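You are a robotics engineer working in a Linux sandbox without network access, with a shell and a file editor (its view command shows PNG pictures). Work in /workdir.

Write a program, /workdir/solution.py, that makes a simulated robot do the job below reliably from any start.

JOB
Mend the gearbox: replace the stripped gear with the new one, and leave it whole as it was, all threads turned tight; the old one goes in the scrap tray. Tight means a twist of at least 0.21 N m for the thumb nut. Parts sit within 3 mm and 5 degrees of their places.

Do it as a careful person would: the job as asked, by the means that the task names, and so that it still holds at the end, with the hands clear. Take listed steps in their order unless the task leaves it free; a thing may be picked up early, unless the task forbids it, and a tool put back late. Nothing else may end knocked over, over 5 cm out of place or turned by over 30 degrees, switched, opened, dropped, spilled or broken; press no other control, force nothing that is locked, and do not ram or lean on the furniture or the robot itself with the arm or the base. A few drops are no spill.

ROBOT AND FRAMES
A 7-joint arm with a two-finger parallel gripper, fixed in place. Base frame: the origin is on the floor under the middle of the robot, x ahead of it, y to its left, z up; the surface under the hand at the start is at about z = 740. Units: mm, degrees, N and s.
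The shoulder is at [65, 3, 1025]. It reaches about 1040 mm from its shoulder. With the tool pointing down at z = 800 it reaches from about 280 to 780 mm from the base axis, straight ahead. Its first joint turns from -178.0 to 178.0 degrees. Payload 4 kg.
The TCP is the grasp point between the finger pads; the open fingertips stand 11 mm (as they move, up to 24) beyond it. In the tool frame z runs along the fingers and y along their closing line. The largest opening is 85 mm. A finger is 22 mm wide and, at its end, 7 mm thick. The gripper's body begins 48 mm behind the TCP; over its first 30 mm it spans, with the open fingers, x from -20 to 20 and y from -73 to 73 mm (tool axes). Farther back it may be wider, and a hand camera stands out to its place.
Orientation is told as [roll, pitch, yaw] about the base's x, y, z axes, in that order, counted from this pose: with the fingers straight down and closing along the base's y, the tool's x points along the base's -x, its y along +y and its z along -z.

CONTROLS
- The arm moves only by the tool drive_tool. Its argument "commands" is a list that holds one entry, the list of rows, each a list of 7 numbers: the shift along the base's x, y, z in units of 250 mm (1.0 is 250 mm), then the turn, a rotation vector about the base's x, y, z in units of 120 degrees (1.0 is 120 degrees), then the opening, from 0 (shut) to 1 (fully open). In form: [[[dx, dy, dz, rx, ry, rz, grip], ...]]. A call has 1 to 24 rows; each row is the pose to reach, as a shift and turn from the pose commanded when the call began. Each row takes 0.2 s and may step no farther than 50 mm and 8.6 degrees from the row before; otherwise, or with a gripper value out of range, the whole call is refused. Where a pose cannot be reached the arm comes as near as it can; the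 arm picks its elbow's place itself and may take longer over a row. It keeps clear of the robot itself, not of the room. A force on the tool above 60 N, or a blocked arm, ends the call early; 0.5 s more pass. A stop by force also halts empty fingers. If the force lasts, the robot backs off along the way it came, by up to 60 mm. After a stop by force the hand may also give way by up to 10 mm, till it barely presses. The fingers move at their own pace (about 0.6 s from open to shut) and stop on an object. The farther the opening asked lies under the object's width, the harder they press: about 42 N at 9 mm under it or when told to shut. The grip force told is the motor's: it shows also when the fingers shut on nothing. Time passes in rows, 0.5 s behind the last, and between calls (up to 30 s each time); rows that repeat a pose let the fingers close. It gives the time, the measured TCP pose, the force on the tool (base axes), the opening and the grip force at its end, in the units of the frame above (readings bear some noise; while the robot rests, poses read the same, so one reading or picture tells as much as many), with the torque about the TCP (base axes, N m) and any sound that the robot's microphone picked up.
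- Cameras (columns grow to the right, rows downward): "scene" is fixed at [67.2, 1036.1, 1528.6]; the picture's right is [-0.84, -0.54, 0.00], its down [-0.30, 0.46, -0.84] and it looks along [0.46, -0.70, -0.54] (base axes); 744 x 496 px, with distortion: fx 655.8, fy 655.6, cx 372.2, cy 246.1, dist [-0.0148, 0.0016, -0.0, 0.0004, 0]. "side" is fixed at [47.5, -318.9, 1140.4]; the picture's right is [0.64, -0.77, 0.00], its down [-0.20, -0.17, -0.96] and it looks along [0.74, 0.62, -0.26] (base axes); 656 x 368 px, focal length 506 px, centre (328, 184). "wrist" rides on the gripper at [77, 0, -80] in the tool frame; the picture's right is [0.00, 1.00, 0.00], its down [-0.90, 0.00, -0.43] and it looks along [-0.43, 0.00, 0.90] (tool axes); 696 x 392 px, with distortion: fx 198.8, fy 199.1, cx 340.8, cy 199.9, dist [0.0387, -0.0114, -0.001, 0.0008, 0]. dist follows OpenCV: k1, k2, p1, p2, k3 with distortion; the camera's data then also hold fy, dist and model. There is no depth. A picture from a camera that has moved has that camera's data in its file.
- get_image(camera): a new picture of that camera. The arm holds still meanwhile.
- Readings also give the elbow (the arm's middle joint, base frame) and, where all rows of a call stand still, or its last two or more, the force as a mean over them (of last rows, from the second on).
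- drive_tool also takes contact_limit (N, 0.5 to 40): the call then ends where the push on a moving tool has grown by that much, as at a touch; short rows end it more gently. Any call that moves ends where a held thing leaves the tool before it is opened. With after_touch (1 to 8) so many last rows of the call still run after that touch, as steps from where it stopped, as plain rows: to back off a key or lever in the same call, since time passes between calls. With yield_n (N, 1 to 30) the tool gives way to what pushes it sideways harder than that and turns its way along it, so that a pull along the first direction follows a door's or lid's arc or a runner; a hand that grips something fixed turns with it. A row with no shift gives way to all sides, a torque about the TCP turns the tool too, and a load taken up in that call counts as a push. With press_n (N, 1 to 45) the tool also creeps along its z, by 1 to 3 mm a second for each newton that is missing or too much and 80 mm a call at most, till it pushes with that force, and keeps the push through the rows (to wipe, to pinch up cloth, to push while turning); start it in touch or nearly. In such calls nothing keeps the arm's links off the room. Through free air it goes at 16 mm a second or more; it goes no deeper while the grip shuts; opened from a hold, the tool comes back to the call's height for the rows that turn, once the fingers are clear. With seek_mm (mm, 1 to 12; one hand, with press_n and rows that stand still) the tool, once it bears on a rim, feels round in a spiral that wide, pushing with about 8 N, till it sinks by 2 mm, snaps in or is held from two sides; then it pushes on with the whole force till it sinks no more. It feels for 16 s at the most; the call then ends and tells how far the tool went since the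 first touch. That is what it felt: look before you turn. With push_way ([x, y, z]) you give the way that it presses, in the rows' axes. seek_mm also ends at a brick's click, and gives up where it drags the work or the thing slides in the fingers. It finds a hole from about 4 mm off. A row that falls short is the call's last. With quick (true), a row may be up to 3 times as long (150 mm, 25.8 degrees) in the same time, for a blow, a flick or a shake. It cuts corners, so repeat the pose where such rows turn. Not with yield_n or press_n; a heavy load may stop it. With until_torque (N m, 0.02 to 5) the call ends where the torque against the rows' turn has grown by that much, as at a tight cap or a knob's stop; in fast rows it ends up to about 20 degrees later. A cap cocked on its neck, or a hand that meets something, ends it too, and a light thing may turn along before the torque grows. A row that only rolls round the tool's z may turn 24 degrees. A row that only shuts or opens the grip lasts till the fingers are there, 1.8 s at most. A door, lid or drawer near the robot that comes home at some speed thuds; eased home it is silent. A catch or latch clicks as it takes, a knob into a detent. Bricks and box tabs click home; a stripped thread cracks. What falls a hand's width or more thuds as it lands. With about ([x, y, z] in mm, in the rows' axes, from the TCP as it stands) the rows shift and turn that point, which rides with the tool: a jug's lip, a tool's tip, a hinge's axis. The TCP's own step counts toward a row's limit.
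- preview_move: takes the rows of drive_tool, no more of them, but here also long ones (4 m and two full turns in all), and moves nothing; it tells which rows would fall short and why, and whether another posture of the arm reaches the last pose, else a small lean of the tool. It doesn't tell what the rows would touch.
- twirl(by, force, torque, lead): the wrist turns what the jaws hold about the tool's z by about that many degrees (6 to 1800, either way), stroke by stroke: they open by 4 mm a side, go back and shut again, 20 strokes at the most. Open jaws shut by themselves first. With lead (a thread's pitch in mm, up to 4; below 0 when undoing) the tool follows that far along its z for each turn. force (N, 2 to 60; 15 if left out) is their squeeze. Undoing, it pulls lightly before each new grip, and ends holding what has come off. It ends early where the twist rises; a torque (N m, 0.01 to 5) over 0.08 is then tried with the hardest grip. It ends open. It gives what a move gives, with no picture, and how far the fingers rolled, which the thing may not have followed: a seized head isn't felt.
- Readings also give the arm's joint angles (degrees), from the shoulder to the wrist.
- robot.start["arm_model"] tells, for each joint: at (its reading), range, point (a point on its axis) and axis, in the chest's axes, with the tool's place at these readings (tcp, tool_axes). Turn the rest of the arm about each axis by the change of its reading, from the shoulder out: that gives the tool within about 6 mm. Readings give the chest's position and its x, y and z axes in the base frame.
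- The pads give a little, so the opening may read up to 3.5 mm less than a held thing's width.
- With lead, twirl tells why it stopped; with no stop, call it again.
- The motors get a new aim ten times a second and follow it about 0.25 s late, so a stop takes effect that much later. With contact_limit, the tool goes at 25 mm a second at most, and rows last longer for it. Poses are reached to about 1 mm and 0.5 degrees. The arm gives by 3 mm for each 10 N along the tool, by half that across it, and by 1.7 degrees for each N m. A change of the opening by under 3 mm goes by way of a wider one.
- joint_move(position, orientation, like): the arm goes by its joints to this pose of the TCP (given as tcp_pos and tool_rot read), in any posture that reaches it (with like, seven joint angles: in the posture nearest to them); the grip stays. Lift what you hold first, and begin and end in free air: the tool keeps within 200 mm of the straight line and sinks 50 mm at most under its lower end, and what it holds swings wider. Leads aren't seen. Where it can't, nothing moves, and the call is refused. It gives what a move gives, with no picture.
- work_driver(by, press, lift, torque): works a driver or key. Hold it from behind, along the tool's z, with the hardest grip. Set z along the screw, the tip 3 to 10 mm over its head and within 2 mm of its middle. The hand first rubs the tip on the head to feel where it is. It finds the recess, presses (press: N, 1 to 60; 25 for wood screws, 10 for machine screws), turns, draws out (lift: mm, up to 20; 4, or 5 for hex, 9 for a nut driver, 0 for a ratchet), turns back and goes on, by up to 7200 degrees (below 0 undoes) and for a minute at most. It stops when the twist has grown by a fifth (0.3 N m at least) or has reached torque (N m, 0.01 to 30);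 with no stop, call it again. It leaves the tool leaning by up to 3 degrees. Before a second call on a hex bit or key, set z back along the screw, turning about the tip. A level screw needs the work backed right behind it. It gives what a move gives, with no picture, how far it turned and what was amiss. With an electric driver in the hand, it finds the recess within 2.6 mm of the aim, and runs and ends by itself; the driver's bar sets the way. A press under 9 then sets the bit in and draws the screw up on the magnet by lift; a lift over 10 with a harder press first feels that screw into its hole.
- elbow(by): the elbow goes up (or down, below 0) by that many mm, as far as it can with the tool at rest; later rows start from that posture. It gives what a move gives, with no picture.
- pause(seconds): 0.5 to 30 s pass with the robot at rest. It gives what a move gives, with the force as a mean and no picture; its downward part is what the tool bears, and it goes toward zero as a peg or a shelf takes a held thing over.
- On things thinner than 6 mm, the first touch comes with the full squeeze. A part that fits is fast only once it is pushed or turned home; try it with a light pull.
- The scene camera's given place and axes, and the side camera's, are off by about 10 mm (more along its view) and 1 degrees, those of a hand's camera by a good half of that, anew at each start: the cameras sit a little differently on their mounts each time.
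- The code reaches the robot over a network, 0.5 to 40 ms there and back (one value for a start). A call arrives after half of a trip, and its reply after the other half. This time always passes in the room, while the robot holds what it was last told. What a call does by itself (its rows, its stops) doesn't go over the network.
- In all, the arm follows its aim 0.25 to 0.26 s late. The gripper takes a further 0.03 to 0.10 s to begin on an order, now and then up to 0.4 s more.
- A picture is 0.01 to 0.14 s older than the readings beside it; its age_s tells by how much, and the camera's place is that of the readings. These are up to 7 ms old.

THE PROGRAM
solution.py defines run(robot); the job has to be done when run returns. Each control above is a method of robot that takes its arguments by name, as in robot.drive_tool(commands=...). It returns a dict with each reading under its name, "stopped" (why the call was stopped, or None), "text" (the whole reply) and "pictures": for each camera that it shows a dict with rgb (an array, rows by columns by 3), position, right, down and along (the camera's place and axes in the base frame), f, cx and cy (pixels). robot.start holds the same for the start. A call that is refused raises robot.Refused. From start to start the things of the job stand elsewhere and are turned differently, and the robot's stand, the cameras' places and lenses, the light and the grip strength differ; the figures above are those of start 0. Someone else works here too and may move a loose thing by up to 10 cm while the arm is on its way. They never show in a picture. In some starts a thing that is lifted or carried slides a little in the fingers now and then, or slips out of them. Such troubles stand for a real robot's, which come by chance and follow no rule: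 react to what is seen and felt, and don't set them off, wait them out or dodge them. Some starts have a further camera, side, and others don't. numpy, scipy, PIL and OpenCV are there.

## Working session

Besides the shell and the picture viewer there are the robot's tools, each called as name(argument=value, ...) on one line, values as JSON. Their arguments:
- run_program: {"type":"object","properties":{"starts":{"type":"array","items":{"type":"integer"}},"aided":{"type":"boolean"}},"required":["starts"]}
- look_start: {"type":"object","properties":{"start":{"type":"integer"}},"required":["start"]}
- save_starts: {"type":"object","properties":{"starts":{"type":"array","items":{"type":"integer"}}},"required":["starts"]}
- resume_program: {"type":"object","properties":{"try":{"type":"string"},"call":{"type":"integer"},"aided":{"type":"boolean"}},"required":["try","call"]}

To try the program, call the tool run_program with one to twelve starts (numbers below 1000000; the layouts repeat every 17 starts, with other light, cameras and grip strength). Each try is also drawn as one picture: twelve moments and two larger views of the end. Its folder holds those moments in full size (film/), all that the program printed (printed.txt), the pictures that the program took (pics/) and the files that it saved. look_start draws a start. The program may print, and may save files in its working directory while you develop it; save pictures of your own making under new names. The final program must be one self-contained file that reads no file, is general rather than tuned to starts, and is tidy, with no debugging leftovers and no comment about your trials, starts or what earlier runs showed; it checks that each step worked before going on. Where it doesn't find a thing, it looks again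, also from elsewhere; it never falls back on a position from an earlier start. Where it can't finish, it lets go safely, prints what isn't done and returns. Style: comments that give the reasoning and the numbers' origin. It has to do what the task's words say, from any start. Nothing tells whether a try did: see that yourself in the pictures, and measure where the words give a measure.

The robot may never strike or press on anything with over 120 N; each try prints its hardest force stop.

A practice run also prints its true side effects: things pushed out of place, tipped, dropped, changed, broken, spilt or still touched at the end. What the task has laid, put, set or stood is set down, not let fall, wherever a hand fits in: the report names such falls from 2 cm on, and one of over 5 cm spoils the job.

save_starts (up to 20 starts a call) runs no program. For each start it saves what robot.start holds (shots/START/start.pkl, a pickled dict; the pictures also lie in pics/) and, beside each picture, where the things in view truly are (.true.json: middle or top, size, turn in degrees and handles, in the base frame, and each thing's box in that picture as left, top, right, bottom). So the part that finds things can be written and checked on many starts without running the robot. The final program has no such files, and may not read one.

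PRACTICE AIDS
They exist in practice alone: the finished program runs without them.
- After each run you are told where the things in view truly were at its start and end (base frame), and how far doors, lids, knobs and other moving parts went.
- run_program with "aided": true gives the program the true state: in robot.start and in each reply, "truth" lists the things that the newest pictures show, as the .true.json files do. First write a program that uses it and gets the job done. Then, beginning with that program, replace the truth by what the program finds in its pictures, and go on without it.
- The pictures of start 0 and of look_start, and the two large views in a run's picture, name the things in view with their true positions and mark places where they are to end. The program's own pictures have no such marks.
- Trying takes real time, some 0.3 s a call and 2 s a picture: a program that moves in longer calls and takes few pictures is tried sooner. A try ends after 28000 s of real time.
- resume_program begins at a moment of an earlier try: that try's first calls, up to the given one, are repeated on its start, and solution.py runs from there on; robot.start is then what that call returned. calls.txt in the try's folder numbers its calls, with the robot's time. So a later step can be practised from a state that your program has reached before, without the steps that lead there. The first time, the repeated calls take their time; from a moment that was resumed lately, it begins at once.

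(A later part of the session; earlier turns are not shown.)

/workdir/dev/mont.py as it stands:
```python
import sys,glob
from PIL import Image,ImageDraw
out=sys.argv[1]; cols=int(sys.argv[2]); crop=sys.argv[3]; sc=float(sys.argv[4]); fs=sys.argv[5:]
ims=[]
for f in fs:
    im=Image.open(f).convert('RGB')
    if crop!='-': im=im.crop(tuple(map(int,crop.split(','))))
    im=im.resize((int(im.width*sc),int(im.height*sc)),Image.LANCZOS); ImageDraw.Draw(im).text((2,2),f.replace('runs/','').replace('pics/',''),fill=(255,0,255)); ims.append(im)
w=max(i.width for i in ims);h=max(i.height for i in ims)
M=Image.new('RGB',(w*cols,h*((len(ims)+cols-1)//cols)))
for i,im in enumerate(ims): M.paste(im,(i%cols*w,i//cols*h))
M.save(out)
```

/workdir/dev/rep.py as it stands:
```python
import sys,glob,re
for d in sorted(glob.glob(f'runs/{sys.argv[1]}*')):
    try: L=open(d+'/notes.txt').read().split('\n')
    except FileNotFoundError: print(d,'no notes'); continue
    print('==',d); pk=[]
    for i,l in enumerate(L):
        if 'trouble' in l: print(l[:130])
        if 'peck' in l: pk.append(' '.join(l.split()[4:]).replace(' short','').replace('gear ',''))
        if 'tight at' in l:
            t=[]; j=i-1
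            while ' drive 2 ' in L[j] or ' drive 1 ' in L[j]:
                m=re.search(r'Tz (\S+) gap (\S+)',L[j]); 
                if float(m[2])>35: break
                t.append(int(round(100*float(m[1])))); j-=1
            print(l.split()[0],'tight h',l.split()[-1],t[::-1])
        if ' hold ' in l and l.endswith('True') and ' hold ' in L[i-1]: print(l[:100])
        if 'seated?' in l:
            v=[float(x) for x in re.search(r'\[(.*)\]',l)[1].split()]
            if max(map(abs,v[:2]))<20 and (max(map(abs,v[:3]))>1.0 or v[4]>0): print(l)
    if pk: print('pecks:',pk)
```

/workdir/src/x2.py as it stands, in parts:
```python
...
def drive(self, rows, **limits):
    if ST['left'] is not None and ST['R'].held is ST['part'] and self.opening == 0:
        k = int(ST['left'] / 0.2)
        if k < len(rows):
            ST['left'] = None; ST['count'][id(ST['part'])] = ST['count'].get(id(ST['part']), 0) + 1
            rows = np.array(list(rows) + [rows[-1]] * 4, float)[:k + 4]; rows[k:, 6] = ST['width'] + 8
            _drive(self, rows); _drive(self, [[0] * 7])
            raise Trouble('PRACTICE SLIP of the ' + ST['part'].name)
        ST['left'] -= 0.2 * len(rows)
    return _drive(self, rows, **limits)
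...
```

run_program(starts=[29,30,31,32,33,34,36,37,39,42], aided=true)

```text
start 29: the program ran to its end; ended at 971 s after 654 calls; force stops 0; side effects: none; picture: runs/010_start29/film.png
truly, at the start (base frame, mm): new gear middle [725.0, -174.0, 758.0], turned 50.0 degrees; small gear middle [640.0, -24.0, 788.0], turned -90.0 degrees; large gear middle [640.0, -65.0, 788.0], turned -90.0 degrees; gearbox cover middle [640.0, -40.0, 803.0], turned -90.0 degrees; thumb nut middle [640.0, 46.0, 808.0], turned -90.0 degrees; thumb nut middle [640.0, -126.0, 808.0], turned -90.0 degrees; stripped gear middle [640.0, -24.0, 776.0], turned -90.0 degrees; scrap tray top [695.0, 175.0, 755.0], turned -90.0 degrees; gearbox base middle [640.0, -40.0, 784.0], turned -90.0 degrees; gearbox kit board middle [620.0, -40.0, 751.0], turned -90.0 degrees
truly, at the end (base frame, mm): new gear middle [640.0, -23.0, 776.0], turned 30.0 degrees; small gear middle [640.0, -23.0, 788.0], turned -90.0 degrees; large gear middle [640.0, -65.0, 788.0], turned -90.0 degrees; gearbox cover middle [640.0, -40.0, 803.0], turned -90.0 degrees; thumb nut middle [640.0, 46.0, 808.0], turned -179.0 degrees; thumb nut middle [639.0, -126.0, 808.0], turned -79.0 degrees; stripped gear middle [695.0, 176.0, 762.0], turned -91.0 degrees; scrap tray top [695.0, 175.0, 755.0], turned -90.0 degrees; gearbox base middle [640.0, -40.0, 784.0], turned -90.0 degrees; gearbox kit board middle [620.0, -40.0, 751.0], turned -90.0 degrees; scrap tray middle [695.0, 175.0, 765.0], turned -90.0 degrees; drive gearbox leaflet middle [893.0, -38.0, 873.0], turned -88.0 degrees
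The gearbox is mended and the stripped gear lies in the scrap tray.
calls 654 clock 971.5 real 1530 cpu 80 troubles 4 pecks 8

start 30: the program ran to its end; ended at 1116 s after 734 calls; force stops 0; side effects: none; picture: runs/010_start30/film.png
truly, at the start (base frame, mm): new gear middle [670.0, -303.0, 758.0], turned -67.0 degrees; small gear middle [640.0, -74.0, 788.0], turned -90.0 degrees; large gear middle [640.0, -116.0, 788.0], turned -90.0 degrees; gearbox cover middle [640.0, -90.0, 803.0], turned -90.0 degrees; thumb nut middle [640.0, -4.0, 808.0], turned -90.0 degrees; thumb nut middle [640.0, -176.0, 808.0], turned -90.0 degrees; stripped gear middle [640.0, -74.0, 776.0], turned -90.0 degrees; scrap tray top [695.0, 125.0, 755.0], turned -90.0 degrees; gearbox base middle [640.0, -90.0, 784.0], turned -90.0 degrees; gearbox kit board middle [620.0, -90.0, 751.0], turned -90.0 degrees; drive gearbox leaflet middle [885.0, -90.0, 873.0], turned -90.0 degrees; scrap tray middle [695.0, 125.0, 765.0], turned -90.0 degrees
truly, at the end (base frame, mm): new gear middle [640.0, -74.0, 776.0], turned -90.0 degrees; small gear middle [640.0, -74.0, 788.0], turned -90.0 degrees; large gear middle [640.0, -115.0, 788.0], turned 90.0 degrees; gearbox cover middle [640.0, -90.0, 803.0], turned -90.0 degrees; thumb nut middle [640.0, -4.0, 808.0], turned -99.0 degrees; thumb nut middle [640.0, -176.0, 808.0], turned -77.0 degrees; stripped gear middle [696.0, 126.0, 762.0], turned -94.0 degrees; scrap tray top [696.0, 125.0, 755.0], turned -89.0 degrees; gearbox base middle [640.0, -90.0, 784.0], turned -90.0 degrees; gearbox kit board middle [620.0, -90.0, 751.0], turned -90.0 degrees; scrap tray middle [696.0, 125.0, 765.0], turned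 -89.0 degrees; drive gearbox leaflet middle [885.0, -90.0, 873.0], turned -90.0 degrees
The gearbox is mended and the stripped gear lies in the scrap tray.
calls 734 clock 1115.7 real 1804 cpu 100 troubles 8 pecks 7

start 31: the program ran to its end; ended at 875 s after 567 calls; force stops 0; side effects: none; picture: runs/010_start31/film.png
truly, at the start (base frame, mm): new gear middle [708.0, -62.0, 758.0], turned 11.0 degrees; small gear middle [740.0, 126.0, 788.0], turned -90.0 degrees; large gear middle [740.0, 85.0, 788.0], turned -90.0 degrees; gearbox cover middle [740.0, 110.0, 803.0], turned -90.0 degrees; thumb nut middle [740.0, 196.0, 808.0], turned -90.0 degrees; thumb nut middle [740.0, 24.0, 808.0], turned -90.0 degrees; stripped gear middle [740.0, 126.0, 776.0], turned -90.0 degrees; scrap tray top [795.0, 325.0, 755.0], turned -90.0 degrees; gearbox kit board middle [720.0, 110.0, 751.0], turned -90.0 degrees; gearbox base middle [740.0, 110.0, 784.0], turned -90.0 degrees
truly, at the end (base frame, mm): new gear middle [740.0, 127.0, 776.0], turned 90.0 degrees; small gear middle [740.0, 127.0, 788.0], turned -90.0 degrees; large gear middle [740.0, 85.0, 788.0], turned 150.0 degrees; gearbox cover middle [699.0, -91.0, 765.0], turned -122.0 degrees; thumb nut middle [661.0, 228.0, 758.0], turned -146.0 degrees; thumb nut middle [645.0, 19.0, 758.0], turned -159.0 degrees; stripped gear middle [791.0, 322.0, 762.0], turned -158.0 degrees; scrap tray top [795.0, 325.0, 755.0], turned -90.0 degrees; gearbox base middle [740.0, 110.0, 784.0], turned -90.0 degrees; gearbox kit board middle [720.0, 110.0, 751.0], turned -90.0 degrees; drive gearbox leaflet middle [985.0, 110.0, 873.0], turned -90.0 degrees; scrap tray middle [795.0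, 325.0, 765.0], turned -90.0 degrees
Could not fit the cover: there is no room to grip the cover.
Not done: fit the cover; screw the thumb nut tight; screw the thumb nut tight; take the hand away
calls 567 clock 875.1 real 1338 cpu 89 troubles 11 pecks 28

start 32: the program ran to its end; ended at 1109 s after 765 calls; force stops 0; side effects: none; picture: runs/010_start32/film.png
truly, at the start (base frame, mm): new gear middle [555.0, -327.0, 758.0], turned 104.0 degrees; gear spacer middle [640.0, -215.0, 776.0], turned -90.0 degrees; small gear middle [640.0, -174.0, 788.0], turned -90.0 degrees; large gear middle [640.0, -215.0, 788.0], turned -90.0 degrees; gearbox cover middle [640.0, -190.0, 803.0], turned -90.0 degrees; thumb nut middle [640.0, -104.0, 808.0], turned -90.0 degrees; thumb nut middle [640.0, -276.0, 808.0], turned -90.0 degrees; stripped gear middle [640.0, -174.0, 776.0], turned -90.0 degrees; scrap tray top [695.0, 25.0, 755.0], turned -90.0 degrees; gearbox base middle [640.0, -190.0, 784.0], turned -90.0 degrees; gearbox kit board middle [620.0, -190.0, 751.0], turned -90.0 degrees; scrap tray middle [695.0, 25.0, 765.0], turned -90.0 degrees
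truly, at the end (base frame, mm): new gear middle [640.0, -173.0, 776.0], turned 150.0 degrees; gear spacer middle [640.0, -215.0, 776.0], turned -90.0 degrees; small gear middle [640.0, -173.0, 788.0], turned -91.0 degrees; large gear middle [640.0, -215.0, 788.0], turned -90.0 degrees; gearbox cover middle [560.0, -449.0, 768.0], turned 91.0 degrees; thumb nut middle [558.0, -101.0, 758.0], turned -109.0 degrees; thumb nut middle [556.0, -251.0, 758.0], turned -151.0 degrees; stripped gear middle [695.0, 25.0, 762.0], turned -88.0 degrees; scrap tray top [695.0, 25.0, 755.0], turned -90.0 degrees; gearbox kit board middle [620.0, -190.0, 751.0], turned -90.0 degrees; gearbox base middle [640.0, -190.0, 784.0], turned -90.0 degrees; drive gearbox leaflet middle [894.0, -203.0, 873.0], turned -88.0 degrees
Could not fit the cover: the cover stops 21 mm short of its seat.
Not done: fit the cover; screw the thumb nut tight; screw the thumb nut tight; take the hand away
calls 765 clock 1109.1 real 1741 cpu 113 troubles 13 pecks 84

start 33: the program ran to its end; ended at 1108 s after 751 calls; force stops 0; side effects: none; picture: runs/010_start33/film.png
truly, at the start (base frame, mm): new gear middle [696.0, -147.0, 758.0], turned -124.0 degrees; gear spacer middle [640.0, -16.0, 776.0], turned -90.0 degrees; small gear middle [640.0, 26.0, 788.0], turned -90.0 degrees; large gear middle [640.0, -16.0, 788.0], turned -90.0 degrees; gearbox cover middle [640.0, 10.0, 803.0], turned -90.0 degrees; thumb nut middle [640.0, 96.0, 808.0], turned -90.0 degrees; thumb nut middle [640.0, -76.0, 808.0], turned -90.0 degrees; stripped gear middle [640.0, 26.0, 776.0], turned -90.0 degrees; scrap tray top [695.0, 225.0, 755.0], turned -90.0 degrees
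truly, at the end (base frame, mm): new gear middle [640.0, 26.0, 776.0], turned -150.0 degrees; gear spacer middle [640.0, -15.0, 776.0], turned -90.0 degrees; small gear middle [640.0, 26.0, 788.0], turned -90.0 degrees; large gear middle [640.0, -16.0, 788.0], turned -30.0 degrees; gearbox cover middle [640.0, 10.0, 803.0], turned -90.0 degrees; thumb nut middle [640.0, 96.0, 808.0], turned 166.0 degrees; thumb nut middle [640.0, -76.0, 808.0], turned -139.0 degrees; stripped gear middle [695.0, 226.0, 762.0], turned -87.0 degrees; scrap tray top [695.0, 225.0, 755.0], turned -90.0 degrees; gearbox base middle [640.0, 10.0, 784.0], turned -90.0 degrees; gearbox kit board middle [620.0, 10.0, 751.0], turned -90.0 degrees; scrap tray middle [695.0, 225.0, 765.0], turned -90.0 degrees; drive gearbox leaflet middle [889.0, 7.0, 873.0], turned -89.0 degrees
The gearbox is mended and the stripped gear lies in the scrap tray.
calls 751 clock 1108.2 real 1789 cpu 97 troubles 9 pecks 18

start 34: the program ran to its end; ended at 1128 s after 734 calls; force stops 0; side effects: none; picture: runs/010_start34/film.png
truly, at the start (base frame, mm): new gear middle [744.0, -12.0, 758.0], turned 68.0 degrees; small gear middle [640.0, 226.0, 788.0], turned -90.0 degrees; large gear middle [640.0, 185.0, 788.0], turned -90.0 degrees; gearbox cover middle [640.0, 210.0, 803.0], turned -90.0 degrees; thumb nut middle [640.0, 296.0, 808.0], turned -90.0 degrees; thumb nut middle [640.0, 124.0, 808.0], turned -90.0 degrees; stripped gear middle [640.0, 226.0, 776.0], turned -90.0 degrees; scrap tray top [695.0, 425.0, 755.0], turned -90.0 degrees
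truly, at the end (base frame, mm): new gear middle [640.0, 226.0, 776.0], turned 90.0 degrees; large gear middle [640.0, 184.0, 788.0], turned -90.0 degrees; gearbox cover middle [640.0, 210.0, 803.0], turned -90.0 degrees; thumb nut middle [640.0, 296.0, 808.0], turned 143.0 degrees; thumb nut middle [639.0, 124.0, 808.0], turned -176.0 degrees; stripped gear middle [693.0, 423.0, 762.0], turned -148.0 degrees; scrap tray top [695.0, 425.0, 755.0], turned -90.0 degrees; gearbox base middle [640.0, 210.0, 784.0], turned -90.0 degrees; gearbox kit board middle [620.0, 210.0, 751.0], turned -90.0 degrees; scrap tray middle [695.0, 425.0, 765.0], turned -90.0 degrees; drive gearbox leaflet middle [894.0, 219.0, 873.0], turned -89.0 degrees
The gearbox is mended and the stripped gear lies in the scrap tray.
calls 734 clock 1127.9 real 1710 cpu 104 troubles 6 pecks 4

start 36: the program ran to its end; ended at 400 s after 233 calls; force stops 0; side effects: none; picture: runs/010_start36/film.png
truly, at the start (base frame, mm): new gear middle [639.0, -301.0, 758.0], turned -100.0 degrees; gear spacer middle [640.0, -116.0, 776.0], turned -90.0 degrees; small gear middle [640.0, -74.0, 788.0], turned -90.0 degrees; large gear middle [640.0, -116.0, 788.0], turned -90.0 degrees; gearbox cover middle [640.0, -90.0, 803.0], turned -90.0 degrees; thumb nut middle [640.0, -4.0, 808.0], turned -90.0 degrees; thumb nut middle [640.0, -176.0, 808.0], turned -90.0 degrees; stripped gear middle [640.0, -74.0, 776.0], turned -90.0 degrees; scrap tray top [695.0, 125.0, 755.0], turned -90.0 degrees
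truly, at the end (base frame, mm): new gear middle [639.0, -301.0, 758.0], turned -100.0 degrees; gear spacer middle [640.0, -116.0, 776.0], turned -90.0 degrees; small gear middle [640.0, -74.0, 788.0], turned -90.0 degrees; large gear middle [640.0, -116.0, 788.0], turned -90.0 degrees; gearbox cover middle [590.0, -134.0, 767.0], turned -90.0 degrees; thumb nut middle [559.0, -1.0, 758.0], turned -114.0 degrees; thumb nut middle [554.0, -181.0, 758.0], turned -153.0 degrees; stripped gear middle [640.0, -74.0, 776.0], turned -90.0 degrees; scrap tray top [695.0, 125.0, 755.0], turned -90.0 degrees; gearbox base middle [640.0, -90.0, 784.0], turned -90.0 degrees; gearbox kit board middle [620.0, -90.0, 751.0], turned -90.0 degrees; drive gearbox leaflet middle [885.0, -116.0, 873.0], turned -91.0 degrees; scrap tray middle [695.0, 125.0, 765.0], turned -90.0 degrees
Could not take off the cover: there is no room to grip the cover.
Not done: take off the cover; take off the small gear; take off the large gear; put the stripped gear in the scrap tray; fit the new gear; fit the large gear; fit the small gear; fit the cover; screw the thumb nut tight; screw the thumb nut tight; take the hand away
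calls 233 clock 400.3 real 731 cpu 38 troubles 8 pecks 0

start 37: the program ran to its end; ended at 1201 s after 791 calls; force stops 0; side effects: none; picture: runs/010_start37/film.png
truly, at the start (base frame, mm): new gear middle [742.0, -61.0, 758.0], turned -139.0 degrees; gear spacer middle [640.0, -116.0, 776.0], turned -90.0 degrees; small gear middle [640.0, -74.0, 788.0], turned -90.0 degrees; large gear middle [640.0, -116.0, 788.0], turned -90.0 degrees; gearbox cover middle [640.0, -90.0, 803.0], turned -90.0 degrees; thumb nut middle [640.0, -4.0, 808.0], turned -90.0 degrees; thumb nut middle [640.0, -176.0, 808.0], turned -90.0 degrees; stripped gear middle [640.0, -74.0, 776.0], turned -90.0 degrees; scrap tray top [695.0, 125.0, 755.0], turned -90.0 degrees; gearbox base middle [640.0, -90.0, 784.0], turned -90.0 degrees; gearbox kit board middle [620.0, -90.0, 751.0], turned -90.0 degrees; scrap tray middle [695.0, 125.0, 765.0], turned -90.0 degrees; drive gearbox leaflet middle [890.0, -75.0, 873.0], turned -90.0 degrees
truly, at the end (base frame, mm): new gear middle [639.0, -74.0, 776.0], turned -150.0 degrees; gear spacer middle [639.0, -116.0, 776.0], turned -90.0 degrees; small gear middle [639.0, -74.0, 788.0], turned 32.0 degrees; large gear middle [639.0, -116.0, 788.0], turned -90.0 degrees; gearbox cover middle [639.0, -90.0, 803.0], turned -90.0 degrees; thumb nut middle [559.0, 31.0, 758.0], turned 70.0 degrees; thumb nut middle [639.0, -176.0, 808.0], turned -119.0 degrees; stripped gear middle [695.0, 126.0, 762.0], turned -95.0 degrees; scrap tray top [695.0, 125.0, 755.0], turned -90.0 degrees; gearbox base middle [639.0, -90.0, 784.0], turned -90.0 degrees; gearbox kit board middle [620.0, -90.0, 751.0], turned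 -90.0 degrees; scrap tray middle [695.0, 125.0, 765.0], turned -90.0 degrees; drive gearbox leaflet middle [890.0, -75.0, 873.0], turned -90.0 degrees
Could not screw the thumb nut tight: the arm fell short of its aim.
Not done: screw the thumb nut tight; take the hand away
calls 791 clock 1201.0 real 1795 cpu 113 troubles 17 pecks 2

start 39: the program ran to its end; ended at 741 s after 502 calls; force stops 0; side effects: none; picture: runs/010_start39/film.png
truly, at the start (base frame, mm): new gear middle [737.0, -7.0, 758.0], turned 96.0 degrees; gear spacer middle [640.0, -66.0, 776.0], turned -90.0 degrees; small gear middle [640.0, -24.0, 788.0], turned -90.0 degrees; large gear middle [640.0, -66.0, 788.0], turned -90.0 degrees; gearbox cover middle [640.0, -40.0, 803.0], turned -90.0 degrees; thumb nut middle [640.0, 46.0, 808.0], turned -90.0 degrees; thumb nut middle [640.0, -126.0, 808.0], turned -90.0 degrees; stripped gear middle [640.0, -24.0, 776.0], turned -90.0 degrees; scrap tray top [695.0, 175.0, 755.0], turned -90.0 degrees; gearbox base middle [640.0, -40.0, 784.0], turned -90.0 degrees; gearbox kit board middle [620.0, -40.0, 751.0], turned -90.0 degrees; scrap tray middle [695.0, 175.0, 765.0], turned -90.0 degrees; drive gearbox leaflet middle [885.0, -40.0, 873.0], turned -90.0 degrees
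truly, at the end (base frame, mm): new gear middle [648.0, -25.0, 776.0], turned 95.0 degrees; gear spacer middle [652.0, -67.0, 776.0], turned -85.0 degrees; small gear middle [648.0, -25.0, 788.0], turned -84.0 degrees; large gear middle [652.0, -67.0, 788.0], turned -85.0 degrees; gearbox cover middle [590.0, -149.0, 758.0], turned -64.0 degrees; thumb nut middle [559.0, 79.0, 758.0], turned -155.0 degrees; thumb nut middle [544.0, -128.0, 758.0], turned -112.0 degrees; stripped gear middle [695.0, 174.0, 762.0], turned -91.0 degrees; scrap tray top [695.0, 175.0, 755.0], turned -90.0 degrees; gearbox base middle [650.0, -42.0, 784.0], turned -85.0 degrees; gearbox kit board middle [620.0, -40.0, 751.0], turned -90.0 degrees; drive gearbox leaflet middle [885.0, -40.0, 873.0], turned -90.0 degrees; scrap tray middle [695.0, 175.0, 765.0], turned -90.0 degrees
Could not fit the cover: the fingers met something on their way to the cover.
Not done: fit the cover; screw the thumb nut tight; screw the thumb nut tight; take the hand away
calls 502 clock 741.2 real 1230 cpu 92 troubles 11 pecks 3

start 42: the program ran to its end; ended at 687 s after 378 calls; force stops 0; side effects: none; picture: runs/010_start42/film.png
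truly, at the start (base frame, mm): new gear middle [801.0, -12.0, 758.0], turned -5.0 degrees; gear spacer middle [690.0, -66.0, 776.0], turned -90.0 degrees; small gear middle [690.0, -24.0, 788.0], turned -90.0 degrees; large gear middle [690.0, -66.0, 788.0], turned -90.0 degrees; gearbox cover middle [690.0, -40.0, 803.0], turned -90.0 degrees; thumb nut middle [690.0, 46.0, 808.0], turned -90.0 degrees; thumb nut middle [690.0, -126.0, 808.0], turned -90.0 degrees; stripped gear middle [690.0, -24.0, 776.0], turned -90.0 degrees; scrap tray top [745.0, 175.0, 755.0], turned -90.0 degrees; gearbox kit board middle [670.0, -40.0, 751.0], turned -90.0 degrees; gearbox base middle [690.0, -40.0, 784.0], turned -90.0 degrees
truly, at the end (base frame, mm): new gear middle [801.0, -12.0, 758.0], turned -5.0 degrees; gear spacer middle [690.0, -65.0, 776.0], turned -90.0 degrees; small gear middle [690.0, -24.0, 788.0], turned -90.0 degrees; large gear middle [690.0, -65.0, 788.0], turned -90.0 degrees; gearbox cover middle [690.0, -40.0, 803.0], turned -90.0 degrees; thumb nut middle [635.0, 61.0, 765.0], turned -83.0 degrees; thumb nut middle [595.0, -132.0, 758.0], turned -101.0 degrees; stripped gear middle [690.0, -24.0, 776.0], turned -90.0 degrees; scrap tray top [745.0, 175.0, 755.0], turned -90.0 degrees; gearbox base middle [690.0, -40.0, 784.0], turned -90.0 degrees; gearbox kit board middle [670.0, -40.0, 751.0], turned -90.0 degrees; drive gearbox leaflet middle [935.0, -40.0, 873.0], turned -90.0 degrees; scrap tray middle [745.0, 175.0, 765.0], turned -90.0 degrees
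Could not take off the cover: there is no free place for the cover.
Not done: take off the cover; take off the small gear; take off the large gear; put the stripped gear in the scrap tray; fit the new gear; fit the large gear; fit the small gear; fit the cover; screw the thumb nut tight; screw the thumb nut tight; take the hand away
calls 378 clock 687.1 real 1106 cpu 123 troubles 16 pecks 0
```

```bash
cd /workdir; python3 dev/rep.py 010 | grep -v -E "tight h|seated\? thumb|^pecks" | awk '{k=$0; sub(/^[0-9]+ [0-9]+ /,"",k); if (k!=p) print substr($0,1,110); p=k}' | sed 's/##   trouble: //; s/PRACTICE //'
```

```text
== runs/010_start29
210 364 SLIP of the small gear
264 435 SLIP of the stripped gear
310 494 SLIP of the new gear
560 831 hold thumb nut [-0.44 -0.26 -0.8  -0.69  0.  ] 0.58 True
== runs/010_start30
209 382 SLIP of the small gear
264 454 SLIP of the stripped gear
369 589 the fingers shut to 0 mm, which is not the large gear
389 616 SLIP of the large gear
489 745 SLIP of the thumb nut
529 792 hold thumb nut [ 0.26  0.41  0.71 10.67  0.  ] 0.56 True
622 944 SLIP of the thumb nut
== runs/010_start31
209 386 SLIP of the small gear
333 559 SLIP of the large gear
407 664 SLIP of the cover
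457 728 the cover stops 20 mm short of its seat
529 832 SLIP of the cover
543 850 there is no room to grip the cover
== runs/010_start32
192 349 SLIP of the cover
228 402 SLIP of the small gear
325 526 SLIP of the new gear
376 612 hold large gear [ 0.12  0.   -5.03  0.11  0.  ] 0.46 True
400 642 the fingers shut to 0 mm, which is not the small gear
446 698 SLIP of the cover
495 759 the cover stops 20 mm short of its seat
612 911 stopped in row 8: the held thing left the tool; the commanded pose is now the measured o
661 972 the cover stops 20 mm short of its seat
759 1097 the cover stops 21 mm short of its seat
== runs/010_start33
272 463 SLIP of the new gear
322 528 SLIP of the large gear
404 630 SLIP of the small gear
429 656 SLIP of the cover
467 703 the cover can't be fitted as it is held
512 761 SLIP of the thumb nut
532 783 hold thumb nut [ 0.6   0.53 -0.56  5.43  0.  ] 0.53 True
628 929 the fingers shut to 0 mm, which is not the thumb nut
648 951 SLIP of the thumb nut
== runs/010_start34
272 458 SLIP of the new gear
376 588 SLIP of the cover
424 648 SLIP of the thumb nut
== runs/010_start36
193 346 SLIP of the cover
207 368 the fingers shut to 0 mm, which is not the cover
213 373 there is no room to grip the cover
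== runs/010_start37
106 191 something lies where the thumb nut was to go
193 344 SLIP of the cover
244 410 SLIP of the large gear
377 579 SLIP of the small gear
396 603 the small gear can't be fitted as it is held
399 607 SLIP of the small gear
413 628 the small gear can't be fitted as it is held
461 691 stopped in row 8: the held thing left the tool; the commanded pose is now the measured o
613 910 SLIP of the thumb nut
656 973 the arm fell short of its aim
== runs/010_start39
193 353 stopped in row 1: the held thing left the tool; the commanded pose is now the measured o
210 375 SLIP of the small gear
392 613 SLIP of the cover
410 639 the fingers shut to 0 mm, which is not the cover
424 651 the gearbox is no longer to be seen
444 674 the fingers shut to 9 mm, which is not the cover
465 699 the fingers met something on their way to the cover
== runs/010_start42
175 333 stopped in row 10: the held thing left the tool; the commanded pose is now the measured 
209 394 the thumb nut is nowhere to be seen
344 640 there is no free place for the cover
350 648 SLIP of the cover
366 667 there is no free place for the cover
375 684 SLIP of the cover
```

```bash
cd /workdir; f=""; for s in 31 32 36 39 37 42; do f="$f $(ls runs/010_start$s/pics/*_wrist.png | sort -V | tail -2 | head -1)"; done; python3 dev/mont.py pics/a.png 2 - 1 $f
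```

```text
(no output)
```

View /workdir/pics/a.png

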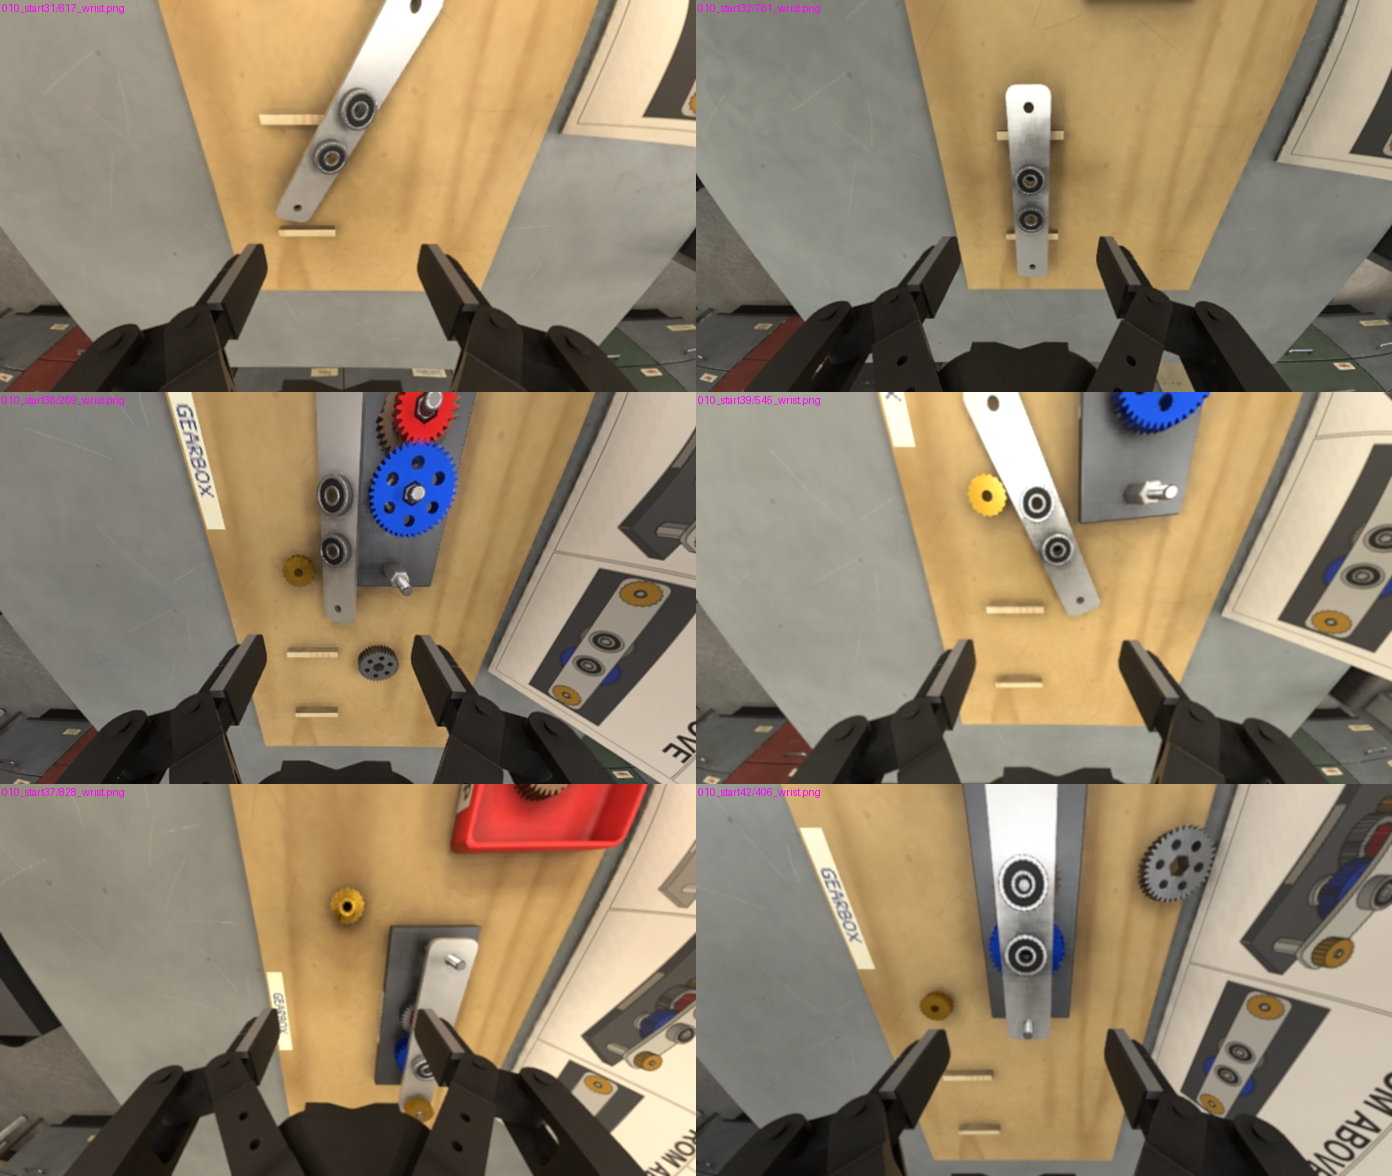

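```bash
cd /workdir; ls; ls runs | tail -30; wc -l src/*.py; cat dev/build.sh; cat src/p1.py
```

```text
dev
pics
runs
shots
solution.py
src
start0
006_start7
006_start8
007_start1
007_start10
007_start14
007_start15
007_start5
007_start7
008_start1
008_start10
008_start14
008_start7
009_start1
009_start20
009_start21
009_start22
009_start23
009_start25
009_start26
009_start28
010_start29
010_start30
010_start31
010_start32
010_start33
010_start34
010_start36
010_start37
010_start39
010_start42
   33 src/dev.py
  191 src/p1.py
  299 src/p2.py
  144 src/p3.py
  340 src/p4.py
  411 src/p5.py
    5 src/x1.py
   22 src/x2.py
 1445 total
cd /workdir
if [ "$1" = final ]; then cat src/p[1-5].py | grep -v '# DEV$' > solution.py; else cat src/p[1-5].py src/dev.py $2 > solution.py; fi
python3 -c "import ast;ast.parse(open('/workdir/solution.py').read())" && wc -l solution.py
"""Mend the gearbox: strip it down, scrap the stripped gear, and build it up with the new one.

Everything is found with the wrist camera, whose true place on the hand is first measured on
the cover's bearings. Each part is then moved by the same loop: look, pick, place, look again.
A part that slips, slides or is moved by someone is simply found anew by the next look.

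Units are mm, degrees, N and N m. Poses are 4 x 4 matrices in the robot's base frame.
"""
import copy
import itertools

import cv2
import numpy as np
from scipy.optimize import least_squares
from scipy.spatial.transform import Rotation


class Trouble(Exception):
    """A step did not turn out as it should; the text tells what was seen or felt."""


# ---------------------------------------------------------------- poses

def shift(x=0.0, y=0.0, z=0.0, rx=0.0, ry=0.0, rz=0.0):
    """The pose with this position and rotation vector."""
    pose = np.eye(4)
    pose[:3, :3] = Rotation.from_rotvec([rx, ry, rz], degrees=True).as_matrix()
    pose[:3, 3] = x, y, z
    return pose


def outward(pose, points):
    """Points given in the pose's own frame, told in the frame around it."""
    return np.asarray(points, float) @ pose[:3, :3].T + pose[:3, 3]


def inward(pose, points):
    return (np.asarray(points, float) - pose[:3, 3]) @ pose[:3, :3]


def between(first, second):
    """The second pose as seen from the first."""
    return np.linalg.inv(first) @ second


def raised(pose, by):
    return shift(z=by) @ pose


def yaw_of(pose):
    return np.degrees(np.arctan2(pose[1, 0] - pose[0, 1], pose[0, 0] + pose[1, 1]))


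def tilt_of(pose):
    return np.degrees(np.arccos(min(1.0, abs(pose[2, 2]))))


def levelled(pose, z):
    return shift(pose[0, 3], pose[1, 3], z, rz=yaw_of(pose))


def wrap(angle, period=360.0):
    return (angle + period / 2) % period - period / 2


def apart(first, second):
    """Level distance of two poses."""
    return np.linalg.norm(first[:2, 3] - second[:2, 3])


# ---------------------------------------------------------------- the kit

# An outline maps points of the plane (complex numbers) to their distance from its edge,
# negative inside.

def disc(radius, at=0.0):
    return lambda p: abs(p - at) - radius


def box(length, width, corner=0.0, at=0.0):
    def outline(p):
        x = abs(p.real - at) - (length / 2 - corner)
        y = abs(p.imag) - (width / 2 - corner)
        beyond = np.sqrt(np.maximum(x, 0) ** 2 + np.maximum(y, 0) ** 2)
        return beyond + np.minimum(np.maximum(x, y), 0) - corner
    return outline


def pierced(solid, *holes):
    return lambda p: np.maximum.reduce([solid(p)] + [-hole(p) for hole in holes])


def joined(*solids):
    return lambda p: np.minimum.reduce([solid(p) for solid in solids])


def gear_outline(teeth, hole=0.0, hole_circle=0.0, phase=0.0):
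    """A 20 DP spur gear (module 1.27) with a half-inch hex bore; x points at a corner of it."""
    pitch_radius = teeth * 1.27 / 2

    def outline(p):
        radius, angle = abs(p), np.arctan2(p.imag, p.real)
        height = radius - pitch_radius
        # The teeth as the camera shows them: their thin tips and roots are lost in its blur.
        flank = abs(wrap(angle - phase, 2 * np.pi / teeth)) * radius - 0.9 + 0.52 * height
        edge = np.minimum(np.maximum(flank, height - 0.85), height + 1.15)
        angle = abs(wrap(angle, np.pi / 3))
        x, y = radius * np.cos(angle), radius * np.sin(angle)
        edge = np.maximum(edge, 6.35 - 0.866 * x - 0.5 * y)
        return np.maximum(edge, hole - np.sqrt((x - hole_circle) ** 2 + y ** 2)) if hole else edge
    return outline


def nut_outline(p):
    """The thumb nut has 18 shallow lobes and a plain-looking bore."""
    radius = abs(p)
    return np.maximum(radius - 14.5 - 0.4 * np.cos(18 * np.arctan2(p.imag, p.real)), 3.8 - radius)


class Shape:
    """A rigid thing as prisms (outline, bottom, top), listed from the uppermost down.

    Its frame lies in the middle of its underside. size is half its length and width, symmetry
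    the turn after which it is the same again, and hue a test of its colour.
    """

    def __init__(self, prisms, size, symmetry, hue=lambda red, blue: True):
        self.prisms, self.size, self.symmetry, self.hue = prisms, size, symmetry, hue
        self.round = symmetry <= 60
        self.height = max(top for _, _, top in prisms)
        self.corners = np.array(list(itertools.product(
            (-size[0], size[0]), (-size[1], size[1]), (0, self.height))))

    def distance(self, points):
        flat, z = points[..., 0] + 1j * points[..., 1], points[..., 2]
        return np.minimum.reduce([np.maximum(outline(flat), z - top)
                                  for outline, _, top in self.prisms])


# The kit's sizes, measured with the calibrated camera; heights count from the board's top.
SHAFT_A, SHAFT_B, PINION, STUD = 16.5, -25.4, 47.0, 86.0    # places along the gearbox
LOWER_GEAR, UPPER_GEAR, COVER_LEVEL, NUT_LEVEL = 17.9, 30.2, 44.4, 49.5    # undersides
SHAFT_TOP, SEAL_LEVEL, STUD_TOP = 52.5, 57.5, 64.2
GEAR_THICK, PLATE_THICK, BOARD_THICK, RAIL_HEIGHT, TRAY_FLOOR = 12.3, 13.6, 11.5, 10.0, 3.5
PITCH, THREAD = 1.25, 8.75  # M8 studs; a seated nut is seven turns down its thread
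TABLE_Z = 740.0             # as the task tells it; only a first guess for the search


# Hue tests get log(R / G) and log(B / G), balanced on the gearbox's bare metal.
def is_grey(red, blue):
    return (abs(red) < 0.2) & (abs(blue) < 0.25) & (red - blue < 0.25)


def is_brown(red, blue):
    return (red > 0.1) & (red < 0.7) & (red - blue > 0.25) & (blue > -0.6)


def is_red(red, blue):
    return (red > 0.55) & (blue > -0.5)


def is_blue(red, blue):
    return blue - red > 0.6


def is_yellowish(red, blue):
    return (red < 0.55) & (blue < -0.2)


NEW_GEAR = Shape([(gear_outline(36, 3.1, 14.2), 0, GEAR_THICK)], (24, 24), 60, is_grey)
OLD_GEAR = Shape(NEW_GEAR.prisms, (24, 24), 60, is_brown)
LARGE_GEAR = Shape([(gear_outline(42, 3.7, 16.3, np.pi / 42), 0, GEAR_THICK)], (28, 28), 60, is_blue)
SMALL_GEAR = Shape([(gear_outline(24), 0, GEAR_THICK)], (16.5, 16.5), 60, is_red)
NUT = Shape([(nut_outline, 4.1, 13.8)], (15, 15), 20, is_yellowish)     # its hub is hidden beneath
UPTURNED_NUT = Shape([(pierced(disc(8), disc(3.8)), 9.7, 13.8), (nut_outline, 0, 9.7)],
                     (15, 15), 20, is_yellowish)
SEAL = Shape([(pierced(disc(11.3), disc(7.2)), 0, 0)], (11.3, 11.3), 1)   # a bearing's black ring
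COVER = Shape([
    (joined(*(pierced(disc(11.3, at), disc(7.2, at)) for at in (SHAFT_A, SHAFT_B))), 13.1, 13.1),
    (joined(*(pierced(disc(14.3, at), disc(4.8, at)) for at in (SHAFT_A, SHAFT_B))), 5.1, 13.1),
    (pierced(box(204, 36, 8), disc(4.3, STUD), disc(4.3, -STUD)), 0, 5.1)], (102, 18), 360, is_grey)
PLATE = Shape([(box(209, 79), 0, PLATE_THICK)], (105, 40), 180)
FRAME = Shape([(joined(disc(8, STUD), disc(8, -STUD)), 0, STUD_TOP),
               (joined(disc(7.4, SHAFT_A), disc(7.4, SHAFT_B)), 0, SHAFT_TOP),
               (joined(disc(9, PINION), disc(10.5, SHAFT_B)), 0, UPPER_GEAR),
               *PLATE.prisms], (105, 40), 360)
TRAY = Shape([(pierced(box(109, 109, 10), box(101, 101, 6)), TRAY_FLOOR, 27.0),
              (box(106, 106, 10), 0, TRAY_FLOOR)], (55, 55), 90, is_red)
RAILS = Shape([(joined(box(8, 60, at=55), box(8, 60, at=-55)), 0, RAIL_HEIGHT)], (59, 30), 180)
BOARD = Shape([(box(800, 300), -BOARD_THICK, 0)], (400, 150), 180, is_yellowish)
RAILS_ON_BOARD = shift(-250, 60)    # the cover's rest is part of the board; y points at the robot
```

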